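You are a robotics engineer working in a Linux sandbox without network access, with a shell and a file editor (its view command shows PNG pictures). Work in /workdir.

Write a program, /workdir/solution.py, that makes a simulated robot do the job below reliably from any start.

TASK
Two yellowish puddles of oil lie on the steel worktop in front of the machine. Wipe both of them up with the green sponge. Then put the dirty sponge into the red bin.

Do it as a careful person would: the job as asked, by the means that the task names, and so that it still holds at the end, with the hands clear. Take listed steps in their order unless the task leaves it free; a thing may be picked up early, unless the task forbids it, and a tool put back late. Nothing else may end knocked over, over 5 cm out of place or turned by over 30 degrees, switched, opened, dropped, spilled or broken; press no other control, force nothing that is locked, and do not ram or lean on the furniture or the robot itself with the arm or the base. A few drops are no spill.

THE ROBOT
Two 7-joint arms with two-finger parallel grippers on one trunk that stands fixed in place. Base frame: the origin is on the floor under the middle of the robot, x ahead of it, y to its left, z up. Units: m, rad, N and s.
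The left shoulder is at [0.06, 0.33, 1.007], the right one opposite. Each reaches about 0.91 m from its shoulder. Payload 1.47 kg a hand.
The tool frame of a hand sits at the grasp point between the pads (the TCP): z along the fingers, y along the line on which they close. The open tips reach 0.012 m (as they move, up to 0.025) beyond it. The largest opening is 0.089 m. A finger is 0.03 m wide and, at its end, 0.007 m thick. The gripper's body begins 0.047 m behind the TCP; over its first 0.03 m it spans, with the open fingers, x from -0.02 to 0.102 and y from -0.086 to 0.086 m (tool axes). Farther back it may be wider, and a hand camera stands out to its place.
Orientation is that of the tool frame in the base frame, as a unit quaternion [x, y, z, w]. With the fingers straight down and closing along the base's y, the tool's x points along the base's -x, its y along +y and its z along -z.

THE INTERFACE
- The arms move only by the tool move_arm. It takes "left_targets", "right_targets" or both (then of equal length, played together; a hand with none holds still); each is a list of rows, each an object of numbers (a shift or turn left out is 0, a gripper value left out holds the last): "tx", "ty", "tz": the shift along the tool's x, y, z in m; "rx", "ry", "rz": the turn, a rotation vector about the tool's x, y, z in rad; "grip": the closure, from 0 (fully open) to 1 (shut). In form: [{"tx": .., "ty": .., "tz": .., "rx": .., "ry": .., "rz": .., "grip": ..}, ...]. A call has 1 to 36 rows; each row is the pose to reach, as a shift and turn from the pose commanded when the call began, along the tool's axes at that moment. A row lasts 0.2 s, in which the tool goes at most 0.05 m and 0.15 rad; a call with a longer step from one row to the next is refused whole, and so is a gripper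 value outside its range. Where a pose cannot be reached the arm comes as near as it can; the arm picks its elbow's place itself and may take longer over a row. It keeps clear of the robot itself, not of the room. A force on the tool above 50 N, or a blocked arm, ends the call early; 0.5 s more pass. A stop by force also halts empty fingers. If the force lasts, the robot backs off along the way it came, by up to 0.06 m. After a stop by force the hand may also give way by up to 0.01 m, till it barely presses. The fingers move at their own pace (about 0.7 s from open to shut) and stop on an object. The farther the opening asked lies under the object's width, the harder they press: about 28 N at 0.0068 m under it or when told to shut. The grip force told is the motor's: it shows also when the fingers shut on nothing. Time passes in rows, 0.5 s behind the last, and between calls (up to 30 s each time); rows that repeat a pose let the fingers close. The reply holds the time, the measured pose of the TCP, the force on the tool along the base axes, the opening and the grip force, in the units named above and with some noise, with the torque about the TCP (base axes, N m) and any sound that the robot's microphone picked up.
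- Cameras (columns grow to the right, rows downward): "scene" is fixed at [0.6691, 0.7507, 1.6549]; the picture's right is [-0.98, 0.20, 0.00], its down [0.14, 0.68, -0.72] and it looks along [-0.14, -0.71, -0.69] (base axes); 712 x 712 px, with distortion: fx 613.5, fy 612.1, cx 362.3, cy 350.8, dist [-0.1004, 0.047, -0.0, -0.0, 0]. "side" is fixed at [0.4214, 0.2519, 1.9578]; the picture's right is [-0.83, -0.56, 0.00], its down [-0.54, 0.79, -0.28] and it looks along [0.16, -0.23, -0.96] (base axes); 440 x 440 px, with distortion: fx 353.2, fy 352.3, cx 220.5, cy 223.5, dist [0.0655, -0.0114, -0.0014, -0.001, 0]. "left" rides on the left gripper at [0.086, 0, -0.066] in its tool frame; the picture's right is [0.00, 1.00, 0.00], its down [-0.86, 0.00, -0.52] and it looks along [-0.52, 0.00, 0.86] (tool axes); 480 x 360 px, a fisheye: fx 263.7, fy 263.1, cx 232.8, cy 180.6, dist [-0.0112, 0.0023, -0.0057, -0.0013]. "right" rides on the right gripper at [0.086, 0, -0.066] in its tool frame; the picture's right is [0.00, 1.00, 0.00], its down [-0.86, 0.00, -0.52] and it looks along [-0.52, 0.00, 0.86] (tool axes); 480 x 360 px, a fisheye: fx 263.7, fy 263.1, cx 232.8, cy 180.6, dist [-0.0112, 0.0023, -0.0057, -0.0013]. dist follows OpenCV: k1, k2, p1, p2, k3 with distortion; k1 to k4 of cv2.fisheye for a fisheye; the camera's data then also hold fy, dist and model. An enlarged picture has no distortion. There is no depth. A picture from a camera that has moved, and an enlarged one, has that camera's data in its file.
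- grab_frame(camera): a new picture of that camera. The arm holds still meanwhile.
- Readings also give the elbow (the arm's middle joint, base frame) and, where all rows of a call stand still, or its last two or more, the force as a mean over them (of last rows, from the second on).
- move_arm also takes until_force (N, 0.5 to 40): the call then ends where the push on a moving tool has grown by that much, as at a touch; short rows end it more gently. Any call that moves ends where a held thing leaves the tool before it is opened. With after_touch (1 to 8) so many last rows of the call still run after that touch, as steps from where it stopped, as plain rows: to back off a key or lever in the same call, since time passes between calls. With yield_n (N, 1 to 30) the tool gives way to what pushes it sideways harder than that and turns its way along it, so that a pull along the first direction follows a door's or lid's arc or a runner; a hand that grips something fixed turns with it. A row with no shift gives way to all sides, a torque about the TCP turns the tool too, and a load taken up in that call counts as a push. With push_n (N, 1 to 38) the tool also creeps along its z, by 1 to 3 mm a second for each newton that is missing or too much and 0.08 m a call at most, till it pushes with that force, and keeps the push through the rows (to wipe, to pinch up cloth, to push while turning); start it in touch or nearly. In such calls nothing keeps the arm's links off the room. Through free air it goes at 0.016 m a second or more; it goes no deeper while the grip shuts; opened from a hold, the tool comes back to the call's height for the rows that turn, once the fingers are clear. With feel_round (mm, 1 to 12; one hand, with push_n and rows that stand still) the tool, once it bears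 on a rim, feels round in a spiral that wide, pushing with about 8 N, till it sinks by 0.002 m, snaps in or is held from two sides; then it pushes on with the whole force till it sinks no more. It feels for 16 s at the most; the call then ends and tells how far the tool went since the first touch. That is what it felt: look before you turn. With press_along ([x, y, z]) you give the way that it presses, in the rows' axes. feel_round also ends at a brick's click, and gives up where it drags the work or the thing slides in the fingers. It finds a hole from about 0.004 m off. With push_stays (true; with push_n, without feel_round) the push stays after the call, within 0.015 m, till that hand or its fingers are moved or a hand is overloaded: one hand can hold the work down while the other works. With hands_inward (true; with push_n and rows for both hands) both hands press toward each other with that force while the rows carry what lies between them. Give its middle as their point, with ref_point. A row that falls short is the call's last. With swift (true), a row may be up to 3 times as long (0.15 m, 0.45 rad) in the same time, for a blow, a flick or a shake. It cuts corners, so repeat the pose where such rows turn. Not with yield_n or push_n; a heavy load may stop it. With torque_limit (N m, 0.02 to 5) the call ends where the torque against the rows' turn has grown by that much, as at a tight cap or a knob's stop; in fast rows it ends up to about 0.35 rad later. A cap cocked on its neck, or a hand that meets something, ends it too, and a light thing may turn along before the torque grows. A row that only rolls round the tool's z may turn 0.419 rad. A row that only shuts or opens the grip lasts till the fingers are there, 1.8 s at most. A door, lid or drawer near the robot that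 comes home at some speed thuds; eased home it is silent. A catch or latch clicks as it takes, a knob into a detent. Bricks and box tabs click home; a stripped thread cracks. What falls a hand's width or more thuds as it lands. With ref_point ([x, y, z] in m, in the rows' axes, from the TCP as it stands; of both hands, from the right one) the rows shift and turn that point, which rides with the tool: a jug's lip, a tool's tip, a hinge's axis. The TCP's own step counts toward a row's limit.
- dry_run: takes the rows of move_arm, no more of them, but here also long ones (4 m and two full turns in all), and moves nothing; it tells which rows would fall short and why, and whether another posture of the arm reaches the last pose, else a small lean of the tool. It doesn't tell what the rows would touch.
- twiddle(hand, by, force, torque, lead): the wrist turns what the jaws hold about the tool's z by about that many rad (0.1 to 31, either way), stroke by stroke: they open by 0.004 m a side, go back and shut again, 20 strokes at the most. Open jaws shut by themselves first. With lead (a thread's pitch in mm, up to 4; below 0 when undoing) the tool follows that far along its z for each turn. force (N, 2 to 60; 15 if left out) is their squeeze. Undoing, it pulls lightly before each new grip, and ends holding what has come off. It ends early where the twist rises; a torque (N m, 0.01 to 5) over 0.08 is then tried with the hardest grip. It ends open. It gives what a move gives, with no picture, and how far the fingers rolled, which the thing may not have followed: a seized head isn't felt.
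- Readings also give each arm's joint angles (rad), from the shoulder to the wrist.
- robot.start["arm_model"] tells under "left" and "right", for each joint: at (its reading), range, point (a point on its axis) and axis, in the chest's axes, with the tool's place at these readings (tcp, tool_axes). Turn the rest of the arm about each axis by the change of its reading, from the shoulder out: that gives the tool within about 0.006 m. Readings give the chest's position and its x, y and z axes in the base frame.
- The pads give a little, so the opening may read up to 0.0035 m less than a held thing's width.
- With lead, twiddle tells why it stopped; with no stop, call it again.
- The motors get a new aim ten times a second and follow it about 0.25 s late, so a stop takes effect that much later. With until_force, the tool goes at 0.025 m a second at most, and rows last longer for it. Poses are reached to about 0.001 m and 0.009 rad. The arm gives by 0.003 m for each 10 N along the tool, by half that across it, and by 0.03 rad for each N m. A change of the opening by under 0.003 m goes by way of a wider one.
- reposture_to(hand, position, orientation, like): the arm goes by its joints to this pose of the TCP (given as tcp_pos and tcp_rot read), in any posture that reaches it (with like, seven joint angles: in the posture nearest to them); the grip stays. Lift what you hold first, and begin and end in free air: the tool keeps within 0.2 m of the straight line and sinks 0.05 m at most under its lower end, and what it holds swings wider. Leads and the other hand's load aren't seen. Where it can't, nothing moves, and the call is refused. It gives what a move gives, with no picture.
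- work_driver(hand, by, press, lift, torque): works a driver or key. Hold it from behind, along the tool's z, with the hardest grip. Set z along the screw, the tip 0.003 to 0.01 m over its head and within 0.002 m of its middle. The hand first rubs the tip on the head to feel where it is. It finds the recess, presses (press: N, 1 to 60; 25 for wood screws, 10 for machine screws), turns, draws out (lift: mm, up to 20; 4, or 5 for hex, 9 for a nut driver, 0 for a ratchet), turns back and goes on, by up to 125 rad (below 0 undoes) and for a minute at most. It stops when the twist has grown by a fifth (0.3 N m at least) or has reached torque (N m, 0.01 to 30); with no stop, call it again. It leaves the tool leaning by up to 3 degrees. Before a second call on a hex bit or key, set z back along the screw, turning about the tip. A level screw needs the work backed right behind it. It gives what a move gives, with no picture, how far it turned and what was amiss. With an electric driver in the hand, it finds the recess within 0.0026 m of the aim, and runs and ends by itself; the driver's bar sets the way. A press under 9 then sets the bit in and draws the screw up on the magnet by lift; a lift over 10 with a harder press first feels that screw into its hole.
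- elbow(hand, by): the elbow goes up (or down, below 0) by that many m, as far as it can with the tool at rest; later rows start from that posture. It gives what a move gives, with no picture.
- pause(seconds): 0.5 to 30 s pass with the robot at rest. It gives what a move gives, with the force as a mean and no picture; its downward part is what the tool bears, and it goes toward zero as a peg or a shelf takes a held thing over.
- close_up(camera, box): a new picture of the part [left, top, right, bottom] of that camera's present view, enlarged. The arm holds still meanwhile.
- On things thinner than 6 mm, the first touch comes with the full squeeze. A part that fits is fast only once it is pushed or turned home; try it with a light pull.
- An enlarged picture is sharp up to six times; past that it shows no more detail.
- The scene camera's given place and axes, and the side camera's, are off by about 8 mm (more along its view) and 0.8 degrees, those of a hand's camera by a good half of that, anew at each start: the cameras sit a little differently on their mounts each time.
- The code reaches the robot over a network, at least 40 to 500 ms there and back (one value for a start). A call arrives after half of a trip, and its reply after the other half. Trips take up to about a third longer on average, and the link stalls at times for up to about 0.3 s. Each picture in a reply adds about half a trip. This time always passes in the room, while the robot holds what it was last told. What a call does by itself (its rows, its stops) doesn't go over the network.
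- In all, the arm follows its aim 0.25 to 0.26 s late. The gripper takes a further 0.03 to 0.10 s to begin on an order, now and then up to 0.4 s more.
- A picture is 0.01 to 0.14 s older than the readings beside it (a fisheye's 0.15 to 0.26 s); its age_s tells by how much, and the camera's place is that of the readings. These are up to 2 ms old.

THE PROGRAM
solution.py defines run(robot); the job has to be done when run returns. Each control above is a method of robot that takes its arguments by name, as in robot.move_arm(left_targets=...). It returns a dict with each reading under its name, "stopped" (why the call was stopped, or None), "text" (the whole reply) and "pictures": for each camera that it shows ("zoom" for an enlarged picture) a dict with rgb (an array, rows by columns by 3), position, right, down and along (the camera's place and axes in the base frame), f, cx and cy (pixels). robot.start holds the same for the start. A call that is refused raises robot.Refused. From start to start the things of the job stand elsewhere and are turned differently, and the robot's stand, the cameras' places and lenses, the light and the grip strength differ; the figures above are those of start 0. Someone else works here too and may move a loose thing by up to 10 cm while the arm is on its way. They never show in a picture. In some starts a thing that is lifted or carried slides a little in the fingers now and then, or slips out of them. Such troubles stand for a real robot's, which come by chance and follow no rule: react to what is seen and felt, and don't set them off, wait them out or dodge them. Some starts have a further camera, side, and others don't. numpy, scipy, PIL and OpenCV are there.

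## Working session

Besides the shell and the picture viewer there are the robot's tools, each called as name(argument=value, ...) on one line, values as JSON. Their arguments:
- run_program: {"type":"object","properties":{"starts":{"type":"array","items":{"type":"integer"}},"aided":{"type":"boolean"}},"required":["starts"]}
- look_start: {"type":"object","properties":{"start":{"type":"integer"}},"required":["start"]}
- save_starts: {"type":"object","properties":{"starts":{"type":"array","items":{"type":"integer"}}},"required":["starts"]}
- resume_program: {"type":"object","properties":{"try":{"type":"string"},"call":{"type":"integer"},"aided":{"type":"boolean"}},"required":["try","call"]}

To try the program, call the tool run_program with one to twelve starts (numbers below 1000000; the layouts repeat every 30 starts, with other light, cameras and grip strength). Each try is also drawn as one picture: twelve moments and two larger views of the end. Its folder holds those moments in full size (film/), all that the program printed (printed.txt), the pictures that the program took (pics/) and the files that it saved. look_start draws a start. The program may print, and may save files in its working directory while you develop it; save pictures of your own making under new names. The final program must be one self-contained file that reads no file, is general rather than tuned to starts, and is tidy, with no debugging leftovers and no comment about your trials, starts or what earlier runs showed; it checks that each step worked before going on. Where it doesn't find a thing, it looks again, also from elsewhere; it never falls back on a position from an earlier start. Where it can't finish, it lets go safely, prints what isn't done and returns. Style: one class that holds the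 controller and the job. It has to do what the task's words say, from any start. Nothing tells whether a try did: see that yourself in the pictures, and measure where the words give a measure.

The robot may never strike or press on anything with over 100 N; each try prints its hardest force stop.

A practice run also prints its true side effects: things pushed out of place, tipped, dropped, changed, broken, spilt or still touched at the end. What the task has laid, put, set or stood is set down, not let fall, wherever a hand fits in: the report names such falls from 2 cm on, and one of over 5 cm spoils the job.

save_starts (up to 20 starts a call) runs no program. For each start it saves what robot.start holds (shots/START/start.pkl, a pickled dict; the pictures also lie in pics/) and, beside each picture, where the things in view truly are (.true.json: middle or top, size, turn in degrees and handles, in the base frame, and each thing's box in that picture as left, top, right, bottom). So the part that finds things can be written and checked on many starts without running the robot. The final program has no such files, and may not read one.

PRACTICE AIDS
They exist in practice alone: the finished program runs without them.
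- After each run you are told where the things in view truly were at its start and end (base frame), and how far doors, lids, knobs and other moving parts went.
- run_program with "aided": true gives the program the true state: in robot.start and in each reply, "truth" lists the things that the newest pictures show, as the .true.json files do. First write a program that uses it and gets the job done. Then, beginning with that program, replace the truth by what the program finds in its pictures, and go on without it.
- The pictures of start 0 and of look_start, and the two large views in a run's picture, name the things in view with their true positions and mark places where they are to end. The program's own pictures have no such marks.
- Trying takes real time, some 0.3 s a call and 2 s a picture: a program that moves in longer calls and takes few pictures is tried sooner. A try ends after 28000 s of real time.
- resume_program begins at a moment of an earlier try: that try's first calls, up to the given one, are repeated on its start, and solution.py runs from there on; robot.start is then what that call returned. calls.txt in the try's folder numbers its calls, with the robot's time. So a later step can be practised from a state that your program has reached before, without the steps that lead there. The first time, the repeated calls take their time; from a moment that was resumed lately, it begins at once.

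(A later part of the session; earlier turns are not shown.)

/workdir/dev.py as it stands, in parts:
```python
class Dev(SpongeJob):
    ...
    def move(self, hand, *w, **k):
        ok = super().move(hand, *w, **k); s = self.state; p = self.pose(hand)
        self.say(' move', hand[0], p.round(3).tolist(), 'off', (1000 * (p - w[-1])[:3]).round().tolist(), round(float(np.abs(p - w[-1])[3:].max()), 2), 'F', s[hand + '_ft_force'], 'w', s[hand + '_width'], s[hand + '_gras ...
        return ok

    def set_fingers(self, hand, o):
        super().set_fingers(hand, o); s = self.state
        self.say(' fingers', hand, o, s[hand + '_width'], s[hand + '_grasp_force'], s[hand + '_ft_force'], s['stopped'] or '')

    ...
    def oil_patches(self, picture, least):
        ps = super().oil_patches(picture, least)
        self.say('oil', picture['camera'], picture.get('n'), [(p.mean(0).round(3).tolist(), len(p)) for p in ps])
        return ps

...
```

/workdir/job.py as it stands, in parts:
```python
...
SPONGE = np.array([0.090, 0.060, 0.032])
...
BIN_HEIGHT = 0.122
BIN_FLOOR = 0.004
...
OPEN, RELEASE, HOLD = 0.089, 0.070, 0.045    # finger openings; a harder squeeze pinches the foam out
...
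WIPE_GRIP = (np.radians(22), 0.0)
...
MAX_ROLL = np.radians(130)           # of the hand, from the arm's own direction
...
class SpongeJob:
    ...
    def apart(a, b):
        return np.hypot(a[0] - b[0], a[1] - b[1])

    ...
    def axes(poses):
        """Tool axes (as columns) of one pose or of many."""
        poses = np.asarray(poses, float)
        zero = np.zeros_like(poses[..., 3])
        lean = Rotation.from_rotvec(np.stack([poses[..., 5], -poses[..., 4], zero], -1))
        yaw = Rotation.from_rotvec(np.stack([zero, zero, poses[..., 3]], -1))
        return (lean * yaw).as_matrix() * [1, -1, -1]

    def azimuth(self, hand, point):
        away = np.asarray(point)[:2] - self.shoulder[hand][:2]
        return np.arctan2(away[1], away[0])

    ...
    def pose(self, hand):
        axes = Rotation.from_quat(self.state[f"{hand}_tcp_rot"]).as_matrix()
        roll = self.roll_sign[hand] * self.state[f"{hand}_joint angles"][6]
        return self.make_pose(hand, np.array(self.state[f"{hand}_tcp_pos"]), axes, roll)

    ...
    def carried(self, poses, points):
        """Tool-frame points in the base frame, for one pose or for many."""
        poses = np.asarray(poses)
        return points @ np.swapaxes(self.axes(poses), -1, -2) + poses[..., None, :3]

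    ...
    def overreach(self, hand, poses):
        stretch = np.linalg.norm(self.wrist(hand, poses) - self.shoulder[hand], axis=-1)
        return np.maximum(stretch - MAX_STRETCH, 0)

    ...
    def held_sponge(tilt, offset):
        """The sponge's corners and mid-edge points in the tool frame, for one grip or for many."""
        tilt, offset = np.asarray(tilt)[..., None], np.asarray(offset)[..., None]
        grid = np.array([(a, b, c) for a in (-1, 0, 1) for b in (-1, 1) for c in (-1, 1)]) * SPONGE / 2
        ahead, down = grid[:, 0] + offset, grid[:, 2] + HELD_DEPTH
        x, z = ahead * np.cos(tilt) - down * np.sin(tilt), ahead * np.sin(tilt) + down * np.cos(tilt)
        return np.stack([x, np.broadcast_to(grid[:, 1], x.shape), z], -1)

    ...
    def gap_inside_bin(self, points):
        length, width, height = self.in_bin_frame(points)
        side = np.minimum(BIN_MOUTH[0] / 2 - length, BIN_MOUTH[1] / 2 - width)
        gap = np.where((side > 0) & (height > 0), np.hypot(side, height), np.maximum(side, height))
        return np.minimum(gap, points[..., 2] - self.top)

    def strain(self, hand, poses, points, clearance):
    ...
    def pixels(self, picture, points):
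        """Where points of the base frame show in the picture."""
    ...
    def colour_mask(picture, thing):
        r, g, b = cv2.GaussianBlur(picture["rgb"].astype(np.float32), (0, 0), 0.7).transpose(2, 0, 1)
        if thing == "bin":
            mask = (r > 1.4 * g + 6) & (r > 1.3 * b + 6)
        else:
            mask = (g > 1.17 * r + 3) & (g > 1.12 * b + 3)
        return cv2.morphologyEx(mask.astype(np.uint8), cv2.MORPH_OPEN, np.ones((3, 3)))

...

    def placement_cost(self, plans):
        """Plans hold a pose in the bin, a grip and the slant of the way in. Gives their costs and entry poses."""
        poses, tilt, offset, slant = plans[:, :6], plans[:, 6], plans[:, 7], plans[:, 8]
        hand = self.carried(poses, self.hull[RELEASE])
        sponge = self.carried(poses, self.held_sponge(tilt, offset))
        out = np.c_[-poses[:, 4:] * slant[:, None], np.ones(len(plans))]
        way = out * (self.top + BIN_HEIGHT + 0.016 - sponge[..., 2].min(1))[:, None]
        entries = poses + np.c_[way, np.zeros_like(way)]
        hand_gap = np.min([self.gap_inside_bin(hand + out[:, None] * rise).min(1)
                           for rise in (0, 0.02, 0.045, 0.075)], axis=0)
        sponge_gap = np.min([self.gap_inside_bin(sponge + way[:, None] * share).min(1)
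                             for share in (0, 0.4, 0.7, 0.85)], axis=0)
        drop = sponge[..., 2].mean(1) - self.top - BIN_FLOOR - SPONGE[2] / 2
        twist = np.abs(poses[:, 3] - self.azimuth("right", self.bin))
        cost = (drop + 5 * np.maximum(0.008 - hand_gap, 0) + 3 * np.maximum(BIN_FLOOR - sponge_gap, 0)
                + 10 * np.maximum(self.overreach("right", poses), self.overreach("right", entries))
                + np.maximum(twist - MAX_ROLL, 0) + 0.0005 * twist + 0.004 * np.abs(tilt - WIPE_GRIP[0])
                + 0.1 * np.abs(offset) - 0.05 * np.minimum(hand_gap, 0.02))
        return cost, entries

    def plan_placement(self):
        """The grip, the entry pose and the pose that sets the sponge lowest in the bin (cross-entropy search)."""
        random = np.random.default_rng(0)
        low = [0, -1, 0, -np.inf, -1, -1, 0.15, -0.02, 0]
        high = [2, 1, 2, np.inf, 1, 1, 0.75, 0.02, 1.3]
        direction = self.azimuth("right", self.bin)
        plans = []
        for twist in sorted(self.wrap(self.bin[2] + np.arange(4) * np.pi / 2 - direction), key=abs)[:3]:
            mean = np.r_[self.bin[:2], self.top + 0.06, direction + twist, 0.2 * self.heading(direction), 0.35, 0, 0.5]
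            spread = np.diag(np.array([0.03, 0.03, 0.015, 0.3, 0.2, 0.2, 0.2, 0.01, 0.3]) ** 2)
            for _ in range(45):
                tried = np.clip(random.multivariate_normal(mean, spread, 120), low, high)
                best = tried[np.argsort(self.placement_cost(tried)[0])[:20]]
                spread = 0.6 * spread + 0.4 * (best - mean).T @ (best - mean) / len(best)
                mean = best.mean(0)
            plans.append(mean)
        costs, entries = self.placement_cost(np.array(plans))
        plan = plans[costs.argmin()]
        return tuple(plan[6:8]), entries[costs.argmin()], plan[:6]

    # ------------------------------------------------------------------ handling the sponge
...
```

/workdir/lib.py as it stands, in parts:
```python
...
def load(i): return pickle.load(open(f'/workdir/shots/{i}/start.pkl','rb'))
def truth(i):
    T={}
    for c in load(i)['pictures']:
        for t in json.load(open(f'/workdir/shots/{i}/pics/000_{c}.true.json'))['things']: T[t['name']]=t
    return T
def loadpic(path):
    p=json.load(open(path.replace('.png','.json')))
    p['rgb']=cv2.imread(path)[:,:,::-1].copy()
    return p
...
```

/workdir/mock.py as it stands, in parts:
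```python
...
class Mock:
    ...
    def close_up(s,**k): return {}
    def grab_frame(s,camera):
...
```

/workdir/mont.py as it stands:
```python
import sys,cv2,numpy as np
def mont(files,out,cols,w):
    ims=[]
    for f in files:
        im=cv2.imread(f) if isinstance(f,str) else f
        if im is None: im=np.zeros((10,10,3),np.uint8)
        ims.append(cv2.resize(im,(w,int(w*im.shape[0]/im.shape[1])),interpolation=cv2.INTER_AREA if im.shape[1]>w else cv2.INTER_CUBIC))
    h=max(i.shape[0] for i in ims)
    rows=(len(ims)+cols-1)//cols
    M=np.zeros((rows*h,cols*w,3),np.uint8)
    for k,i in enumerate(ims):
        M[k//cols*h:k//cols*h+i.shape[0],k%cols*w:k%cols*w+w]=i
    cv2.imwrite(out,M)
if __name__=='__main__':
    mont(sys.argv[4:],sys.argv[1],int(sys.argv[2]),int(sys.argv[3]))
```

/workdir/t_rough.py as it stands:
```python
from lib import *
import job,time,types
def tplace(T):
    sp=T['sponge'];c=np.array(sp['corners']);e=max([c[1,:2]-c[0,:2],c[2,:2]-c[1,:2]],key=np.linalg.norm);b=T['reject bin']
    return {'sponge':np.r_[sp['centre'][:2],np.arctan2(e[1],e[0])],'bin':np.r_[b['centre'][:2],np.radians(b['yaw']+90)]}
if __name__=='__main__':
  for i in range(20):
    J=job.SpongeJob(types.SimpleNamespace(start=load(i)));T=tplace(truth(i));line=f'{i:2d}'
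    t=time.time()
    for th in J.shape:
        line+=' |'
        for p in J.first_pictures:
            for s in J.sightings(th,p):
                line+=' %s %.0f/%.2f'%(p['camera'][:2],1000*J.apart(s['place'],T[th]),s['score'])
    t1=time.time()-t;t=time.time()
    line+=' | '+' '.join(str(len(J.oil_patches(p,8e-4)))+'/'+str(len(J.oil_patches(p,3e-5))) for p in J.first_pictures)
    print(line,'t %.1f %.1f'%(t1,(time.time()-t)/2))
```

View /workdir/m1.png

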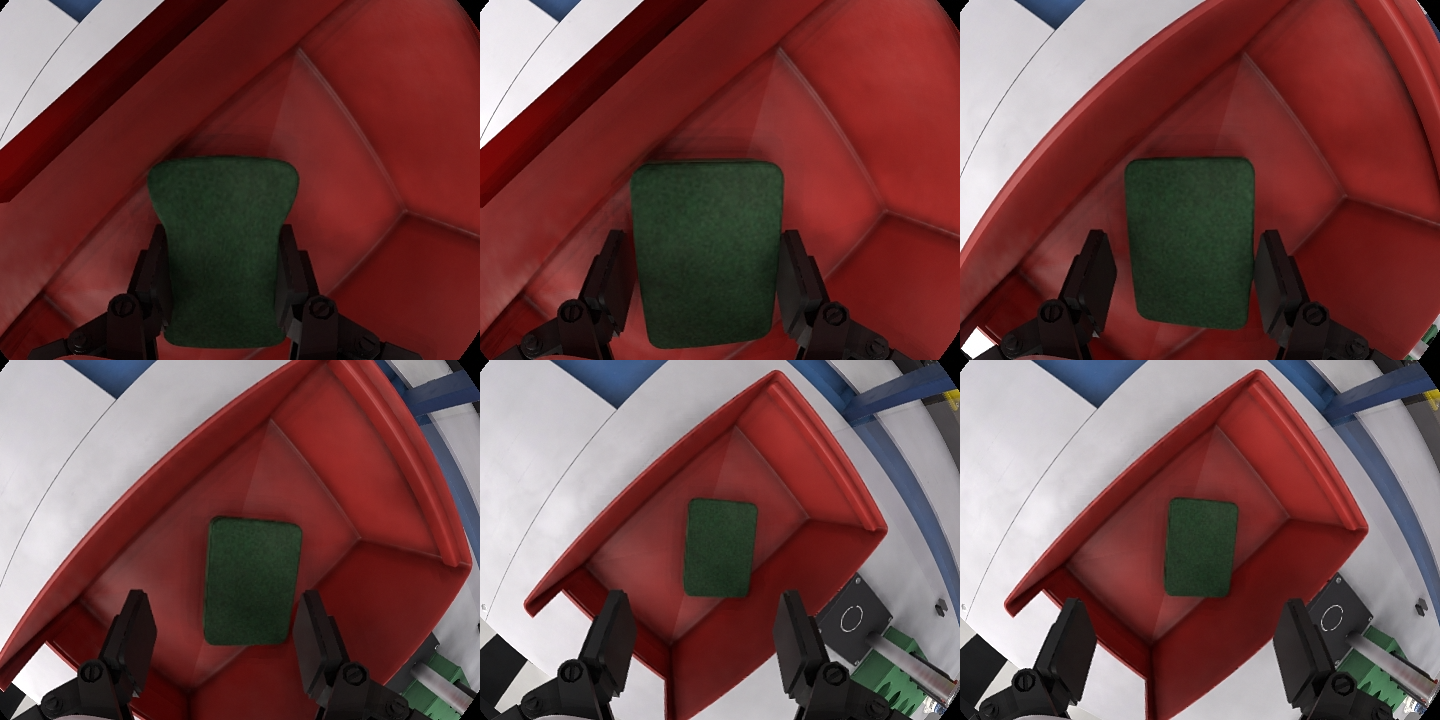

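```bash
cd /workdir; cat > res_head.py <<'EOF'


def resumed(robot):
    class R:
        start = dict(robot.start)
        def __getattr__(s, k): return getattr(robot, k)
    r = R()
    r.start['pictures'] = {c: robot.grab_frame(camera=c)['pictures'][c] for c in ('scene', 'right')}
    J = Dev(r)
    def peek():
        t = robot.grab_frame(camera='right')['truth']; t = [x for x in t if x['name'] == 'sponge'][0]; print('   sponge', t['centre'], t['top_z'])
    return J, peek
EOF
cat job.py dev.py res_head.py > solution.py; cat >> solution.py <<'EOF'


def run(robot):
    J, peek = resumed(robot); h = 'right'
    J.set_fingers(h, 0.07); peek(); robot.close_up(camera='right', box=[260, 210, 360, 340])
    p = J.pose(h); y = J.axes(p)[:, 1].copy(); y[2] = 0
    J.move(h, p + np.r_[0.006 * y, 0, 0, 0]); peek(); robot.close_up(camera='right', box=[260, 210, 360, 340])
    J.move(h, p); peek()
    J.set_fingers(h, 0.08); peek(); robot.close_up(camera='right', box=[260, 210, 360, 340])
    e = np.r_[0.826, -0.218, 0.997, p[3:]]
    for f in (0.2, 0.4):
        J.move(h, p + f * (e - p), speed=0.08); peek()
EOF
```

```text
(no output)
```

resume_program(try="004_start3", call=89, aided=true)

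```text
start 3: the program ran to its end; ended at 174 s after 17 calls; force stops 0; side effects: none; picture: runs/006_start3/film.png
truly, at the start (base frame, m): sponge middle [0.792, 0.484, 0.836]; reject bin middle [0.853, -0.221, 0.882], turned -98.0 degrees
truly, at the end (base frame, m): sponge middle [0.86, -0.208, 0.84]; reject bin middle [0.853, -0.221, 0.882], turned -98.0 degrees; gauge plunger middle [0.9, -0.45, 1.096], slid to -0.0 (shut 0.0, open 0.045); capped black tube middle [0.911, -0.592, 0.908], turned -90.0 degrees; outfeed guard middle [1.052, -0.503, 1.151], slid to 0.0 (shut 0.0, open 0.38)
truly, parts that move: gauge plunger slides from 0 (shut) to 45 (open) mm: -0 at the start, -0 to -0 on the way, -0 at the end; outfeed guard slides from 0 (shut) to 380 (open) mm: 0 at the start, 0 to 0 on the way, 0 at the end
 167.8  fingers right 0.07 0.0695 0.0 [-0.5, -1.2, -0.8] 
   sponge [0.86, -0.208, 0.84] 0.856
 169.0  move r [0.859, -0.211, 0.861, 0.734, 0.395, 0.141] off [0.0, 0.0, -0.0] 0.0 F [0.1, 0.5, -0.6] w 0.0695 0.2  
   sponge [0.862, -0.21, 0.84] 0.856
 170.2  move r [0.855, -0.207, 0.862, 0.738, 0.394, 0.131] off [0.0, 0.0, 0.0] 0.01 F [-0.6, 0.3, 0.2] w 0.0695 0.0  
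   sponge [0.86, -0.208, 0.84] 0.856
 171.3  fingers right 0.08 0.0797 0.1 [0.4, -0.9, -0.6] 
   sponge [0.86, -0.208, 0.84] 0.856
 172.7  move r [0.849, -0.21, 0.888, 0.734, 0.395, 0.141] off [-0.0, -0.0, -0.0] 0.0 F [0.0, -0.4, -0.5] w 0.0797 0.1  
   sponge [0.86, -0.208, 0.84] 0.856
 174.0  move r [0.843, -0.211, 0.916, 0.734, 0.394, 0.138] off [-0.0, 1.0, 0.0] 0.0 F [0.1, 0.1, -0.5] w 0.0797 0.0  
   sponge [0.86, -0.208, 0.84] 0.856
```

```bash
cd /workdir; P=runs/006_start3/pics; python3 mont.py m1.png 4 480 $(ls $P/*.png | tail -n +3)
```

```text
(no output)
```

View /workdir/m1.png

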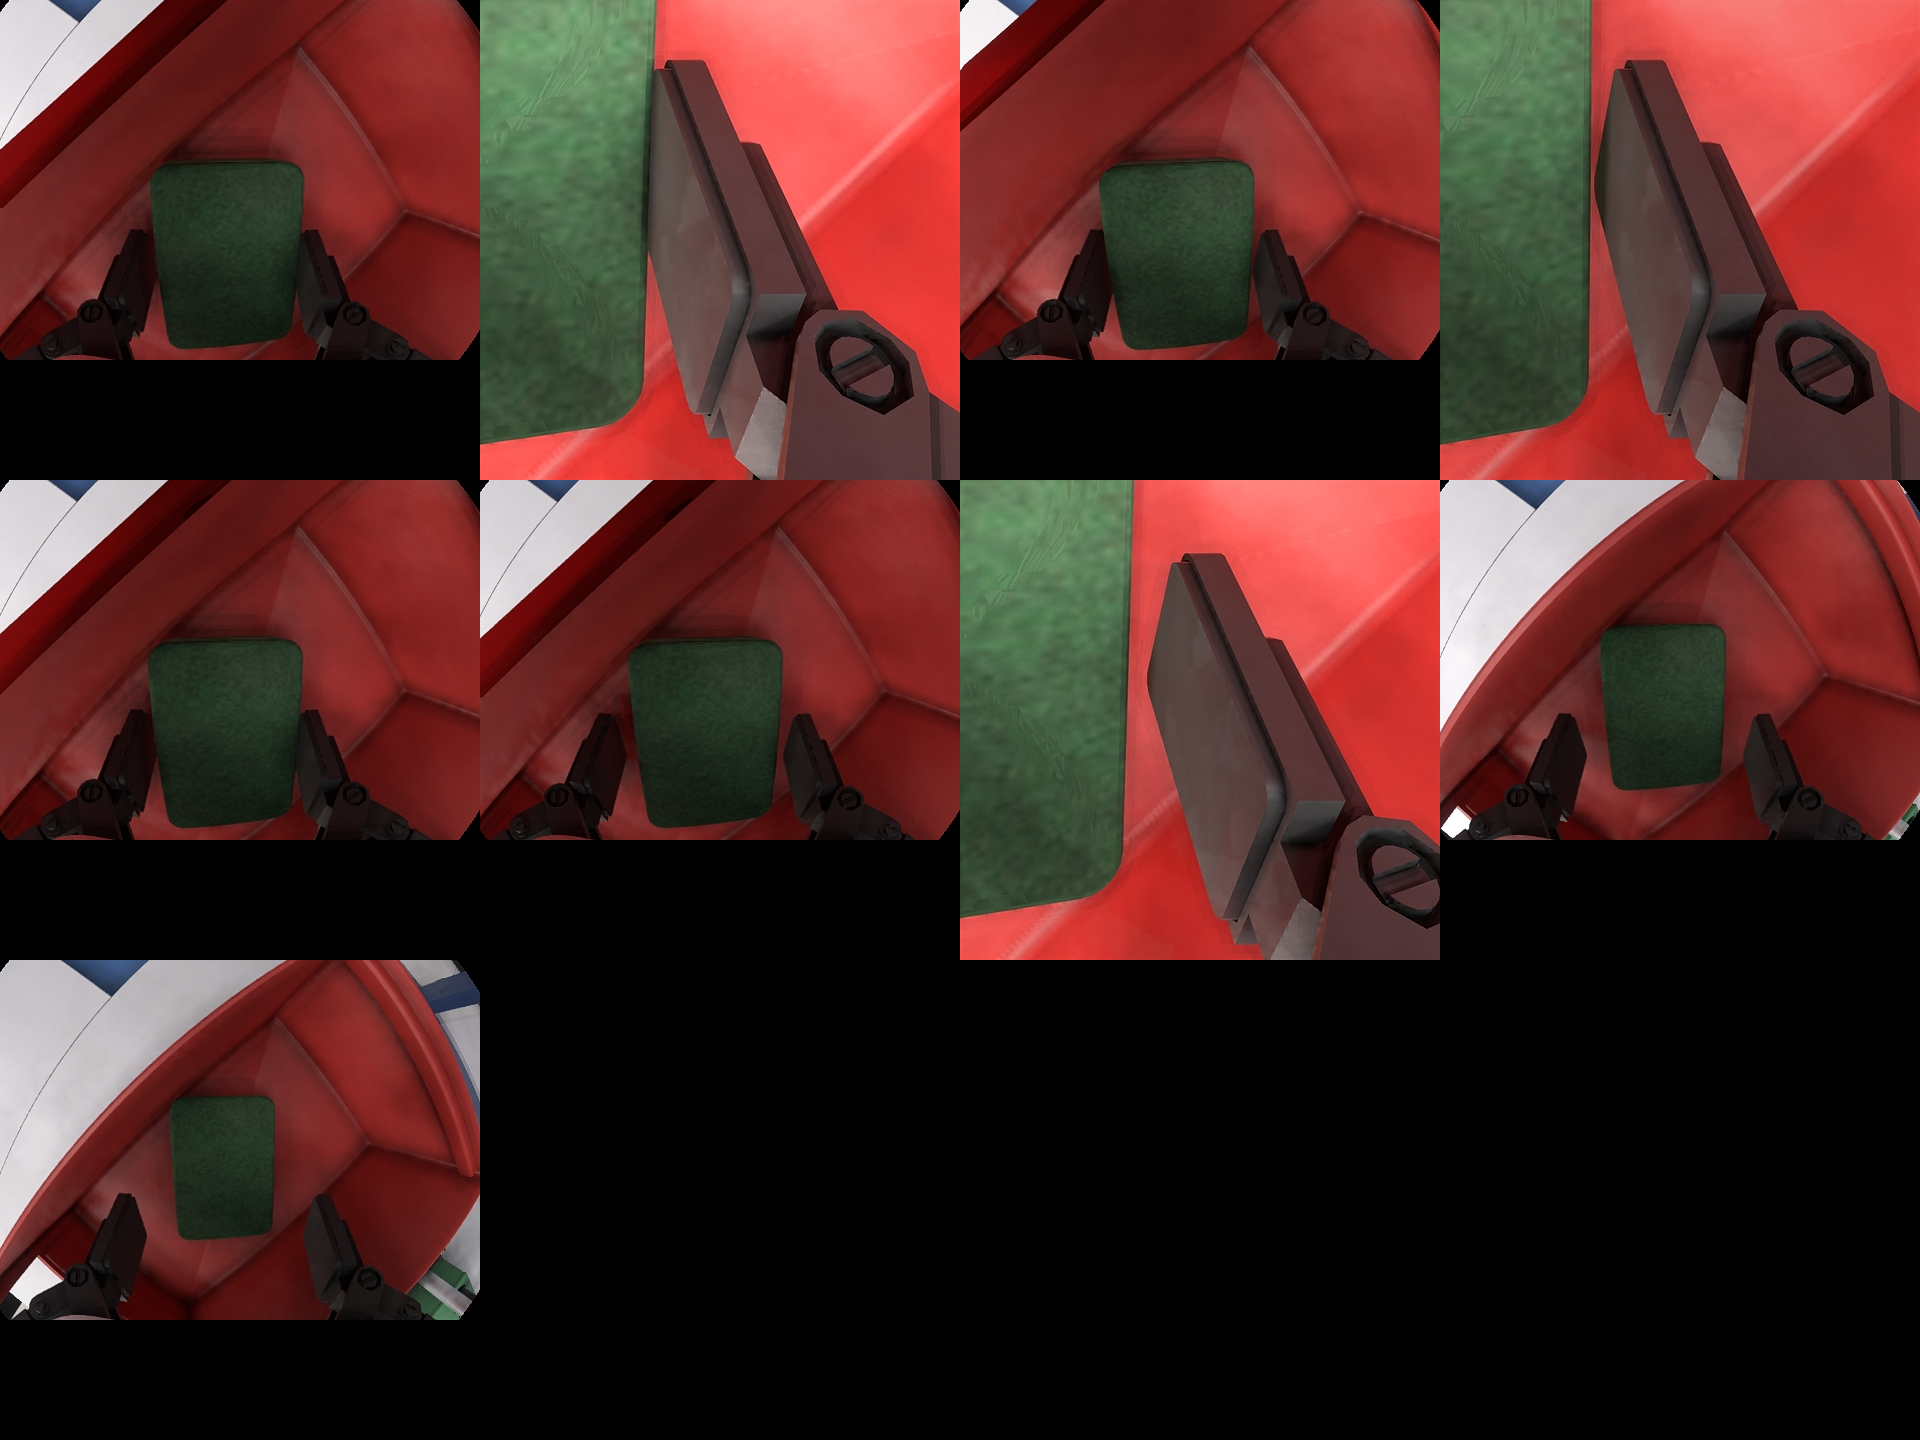

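```bash
cd /workdir; python3 - <<'E'
s=open('job.py').read()
old=s[s.index('    def placement_cost'):s.index('    def plan_placement')]
new='''    def placement_cost(self, plans):
        """Plans hold a pose in the bin, a grip and the slant of the way in. Gives their costs and entry poses."""
        poses, tilt, offset, slant = plans[:, :6], plans[:, 6], plans[:, 7], plans[:, 8]
        hand = self.carried(poses, self.hull[OPEN])
        sponge = self.carried(poses, self.held_sponge(tilt, offset))
        out = np.c_[-poses[:, 4:] * slant[:, None], np.ones(len(plans))]
        way = out * (self.top + BIN_HEIGHT + 0.016 - sponge[..., 2].min(1))[:, None]
        entries = poses + np.c_[way, np.zeros_like(way)]
        hand_gap = np.min([self.gap_inside_bin(hand + out[:, None] * rise).min(1)
                           for rise in (0, 0.02, 0.045, 0.075)], axis=0)
        sponge_gap = np.min([self.gap_inside_bin(sponge + way[:, None] * share).min(1)
                             for share in np.linspace(0, 0.9, 10)], axis=0)
        floor_gap = np.minimum(sponge[..., 2].min(1), hand[..., 2].min(1) - 0.003) - self.top - BIN_FLOOR
        drop = sponge[..., 2].mean(1) - self.top - BIN_FLOOR - SPONGE[2] / 2
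        twist = np.abs(poses[:, 3] - self.azimuth("right", self.bin))
        rub = np.abs((self.axes(poses)[:, :, 1] * out).sum(1))
        self.info = dict(drop=drop, hand=hand_gap, sponge=sponge_gap, floor=floor_gap, rub=rub, roll=self.axes(poses)[:, 2, 1], over=np.maximum(self.overreach("right", poses), self.overreach("right", entries)))
        lack = np.maximum([0.006 - hand_gap, 0.006 - sponge_gap, -floor_gap], 0).sum(0)
        cost = (drop + 5 * lack + 10 * np.maximum(self.overreach("right", poses), self.overreach("right", entries))
                + np.maximum(twist - MAX_ROLL, 0) + 0.0005 * twist + 0.004 * np.abs(tilt - WIPE_GRIP[0])
                + 0.1 * np.abs(offset) + 0.02 * rub - 0.1 * np.minimum(np.minimum(hand_gap, sponge_gap), 0.02))
        return cost, entries

'''
s=s.replace(old,new)
s=s.replace('''        gap = np.where((side > 0) & (height > 0), np.hypot(side, height), np.maximum(side, height))
        return np.minimum(gap, points[..., 2] - self.top)
''','''        return np.where((side > 0) & (height > 0), np.hypot(side, height), np.maximum(side, height))
''')
s=s.replace("        plan = plans[costs.argmin()]\n","        plan = plans[costs.argmin()]\n        self.info = {k: round(float(v[costs.argmin()]), 3) for k, v in self.info.items()}, costs.round(3)\n")
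open('job.py','w').write(s)
E
cat > t_plan.py <<'EOF'
from t_rough import *
for i in range(20):
    J=job.SpongeJob(types.SimpleNamespace(start=load(i)));J.bin=tplace(truth(i))['bin'];t=time.time()
    g,e,p=J.plan_placement()
    print(i,J.bin.round(2),'al %.0f d %.3f yaw %.0f'%(np.degrees(g[0]),g[1],np.degrees(p[3])),str(J.info).replace("'",""),round(time.time()-t,1))
EOF
python3 t_plan.py
```

```text
0 [ 0.76 -0.26  3.93] al 19 d -0.013 yaw -44 ({drop: 0.0, hand: 0.007, sponge: 0.008, floor: 0.0, rub: 0.0, roll: 0.0, over: 0.0}, array([0.001, 0.001, 0.003])) 0.7
1 [ 0.83 -0.23  4.71] al 34 d 0.020 yaw 0 ({drop: 0.018, hand: 0.006, sponge: 0.006, floor: 0.004, rub: 0.0, roll: -0.004, over: 0.0}, array([0.02 , 0.021, 0.062])) 0.6
2 [ 0.86 -0.27  1.15] al 38 d 0.020 yaw -4 ({drop: 0.027, hand: 0.006, sponge: 0.006, floor: 0.014, rub: 0.002, roll: 0.004, over: 0.0}, array([0.03 , 0.029, 0.067])) 0.6
3 [ 0.85 -0.22 -0.14] al 24 d -0.000 yaw 42 ({drop: 0.006, hand: 0.006, sponge: 0.007, floor: 0.0, rub: 0.03, roll: 0.223, over: 0.0}, array([0.008, 0.007, 0.011])) 0.6
4 [ 0.72 -0.32  3.56] al 18 d -0.010 yaw -27 ({drop: 0.0, hand: 0.006, sponge: 0.006, floor: 0.0, rub: 0.0, roll: -0.001, over: 0.0}, array([0.001, 0.001, 0.001])) 0.6
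5 [ 0.86 -0.31  2.81] al 23 d -0.007 yaw 31 ({drop: 0.004, hand: 0.007, sponge: 0.006, floor: 0.0, rub: 0.046, roll: 0.123, over: 0.0}, array([0.023, 0.005, 0.01 ])) 0.6
6 [ 0.61 -0.46  1.85] al 18 d -0.008 yaw 16 ({drop: 0.0, hand: 0.006, sponge: 0.007, floor: 0.0, rub: 0.0, roll: 0.0, over: 0.0}, array([0.001, 0.001, 0.001])) 0.6
7 [ 0.76 -0.19 -0.28] al 18 d -0.010 yaw 35 ({drop: 0.0, hand: 0.006, sponge: 0.006, floor: 0.0, rub: 0.0, roll: 0.001, over: 0.0}, array([0.001, 0.002, 0.002])) 0.6
8 [ 0.82 -0.18  3.32] al 20 d -0.006 yaw -40 ({drop: 0.003, hand: 0.006, sponge: 0.006, floor: 0.0, rub: 0.024, roll: -0.096, over: 0.0}, array([0.005, 0.004, 0.004])) 0.6
9 [ 0.84 -0.27  2.91] al 19 d -0.009 yaw 38 ({drop: 0.001, hand: 0.006, sponge: 0.006, floor: 0.0, rub: 0.013, roll: 0.042, over: 0.0}, array([0.003, 0.002, 0.006])) 0.6
10 [ 0.7  -0.25  0.35] al 19 d -0.008 yaw 110 ({drop: 0.0, hand: 0.006, sponge: 0.006, floor: 0.0, rub: 0.0, roll: 0.0, over: 0.0}, array([0.012, 0.012, 0.001])) 0.6
11 [ 0.73 -0.35  0.68] al 18 d -0.008 yaw -51 ({drop: 0.0, hand: 0.006, sponge: 0.007, floor: 0.0, rub: 0.0, roll: 0.0, over: 0.0}, array([0.002, 0.001, 0.002])) 0.6
12 [ 0.61 -0.33  1.87] al 18 d -0.008 yaw 17 ({drop: 0.0, hand: 0.006, sponge: 0.006, floor: 0.0, rub: 0.0, roll: -0.0, over: 0.0}, array([0.001, 0.001, 0.002])) 0.6
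13 [ 0.71 -0.18  2.64] al 18 d -0.008 yaw 61 ({drop: 0.0, hand: 0.006, sponge: 0.007, floor: 0.0, rub: 0.0, roll: -0.0, over: 0.0}, array([0.002, 0.001, 0.002])) 0.5
14 [ 0.65 -0.37  3.93] al 18 d -0.009 yaw -45 ({drop: 0.0, hand: 0.007, sponge: 0.007, floor: 0.0, rub: 0.0, roll: -0.0, over: 0.0}, array([0.001, 0.002, 0.002])) 0.6
15 [ 0.61 -0.27  1.31] al 18 d -0.010 yaw -15 ({drop: 0.0, hand: 0.007, sponge: 0.007, floor: 0.0, rub: 0.0, roll: 0.001, over: 0.0}, array([0.001, 0.012, 0.002])) 0.7
16 [ 0.56 -0.45 -1.47] al 18 d -0.008 yaw 6 ({drop: 0.0, hand: 0.006, sponge: 0.007, floor: 0.0, rub: 0.0, roll: 0.0, over: 0.0}, array([0.001, 0.001, 0.002])) 0.6
17 [ 0.56 -0.27  1.88] al 18 d -0.008 yaw 18 ({drop: 0.0, hand: 0.006, sponge: 0.006, floor: 0.0, rub: 0.0, roll: -0.0, over: 0.0}, array([0.001, 0.001, 0.001])) 0.6
18 [ 0.78 -0.18 -1.27] al 19 d -0.011 yaw 16 ({drop: 0.0, hand: 0.007, sponge: 0.007, floor: 0.0, rub: 0.0, roll: 0.0, over: 0.0}, array([0.012, 0.001, 0.001])) 0.5
19 [ 0.61 -0.26  3.94] al 19 d -0.010 yaw -44 ({drop: 0.0, hand: 0.007, sponge: 0.007, floor: 0.0, rub: 0.0, roll: 0.001, over: 0.0}, array([0.002, 0.001, 0.002])) 0.5
```

```bash
cd /workdir; cat > t_oil.py <<'EOF'
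from t_rough import *
from mont import mont
ims=[]
for i in range(20):
    J=job.SpongeJob(types.SimpleNamespace(start=load(i)))
    A=[(p,q) for p in J.first_pictures for q in J.oil_patches(p,3e-5)]
    c=np.median([q.mean(0) for p,q in A if len(q)>200],axis=0)
    for p,q in A:
        if len(q)<400 or J.apart(q.mean(0),c)>.13:
            u,v=J.pixels(p,np.r_[q.mean(0),.82]).round().astype(int);im=cv2.copyMakeBorder(p['rgb'],30,30,30,30,0)[v:v+60,u:u+60,::-1]
            im=cv2.resize(im,(160,160));cv2.putText(im,'%d %s %d'%(i,p['camera'][:2],len(q)),(2,14),0,.5,(0,0,255));cv2.putText(im,'%.2f %.2f'%tuple(q.mean(0)),(2,154),0,.5,(0,0,255));cv2.circle(im,(80,80),10,(255,0,255));ims.append(im)
mont(ims,'m1.png',10,160)
EOF
python3 t_oil.py; python3 - <<'E'
from t_rough import *
import glob
J=job.SpongeJob(types.SimpleNamespace(start=load(3)))
p=loadpic('runs/004_start3/pics/024_left.png');m=J.colour_mask(p,'sponge')
for c in range(222,234): print(c,p['rgb'][155,c],m[155,c])
for r in range(128,138): print(r,p['rgb'][r,260],m[r,260])
E
```

```text
222 [116 113 112] 0
223 [112 109 108] 0
224 [108 105 104] 0
225 [102 100  97] 0
226 [87 90 83] 0
227 [63 73 61] 0
228 [47 64 47] 1
229 [45 67 46] 1
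230 [44 66 45] 1
231 [43 65 43] 1
232 [43 67 45] 1
233 [46 70 48] 1
128 [110 107 107] 0
129 [104 101 101] 0
130 [100  97  98] 0
131 [99 96 96] 0
132 [94 95 92] 0
133 [74 80 73] 0
134 [48 61 47] 1
135 [44 64 44] 1
136 [44 67 45] 1
137 [42 66 44] 1
```

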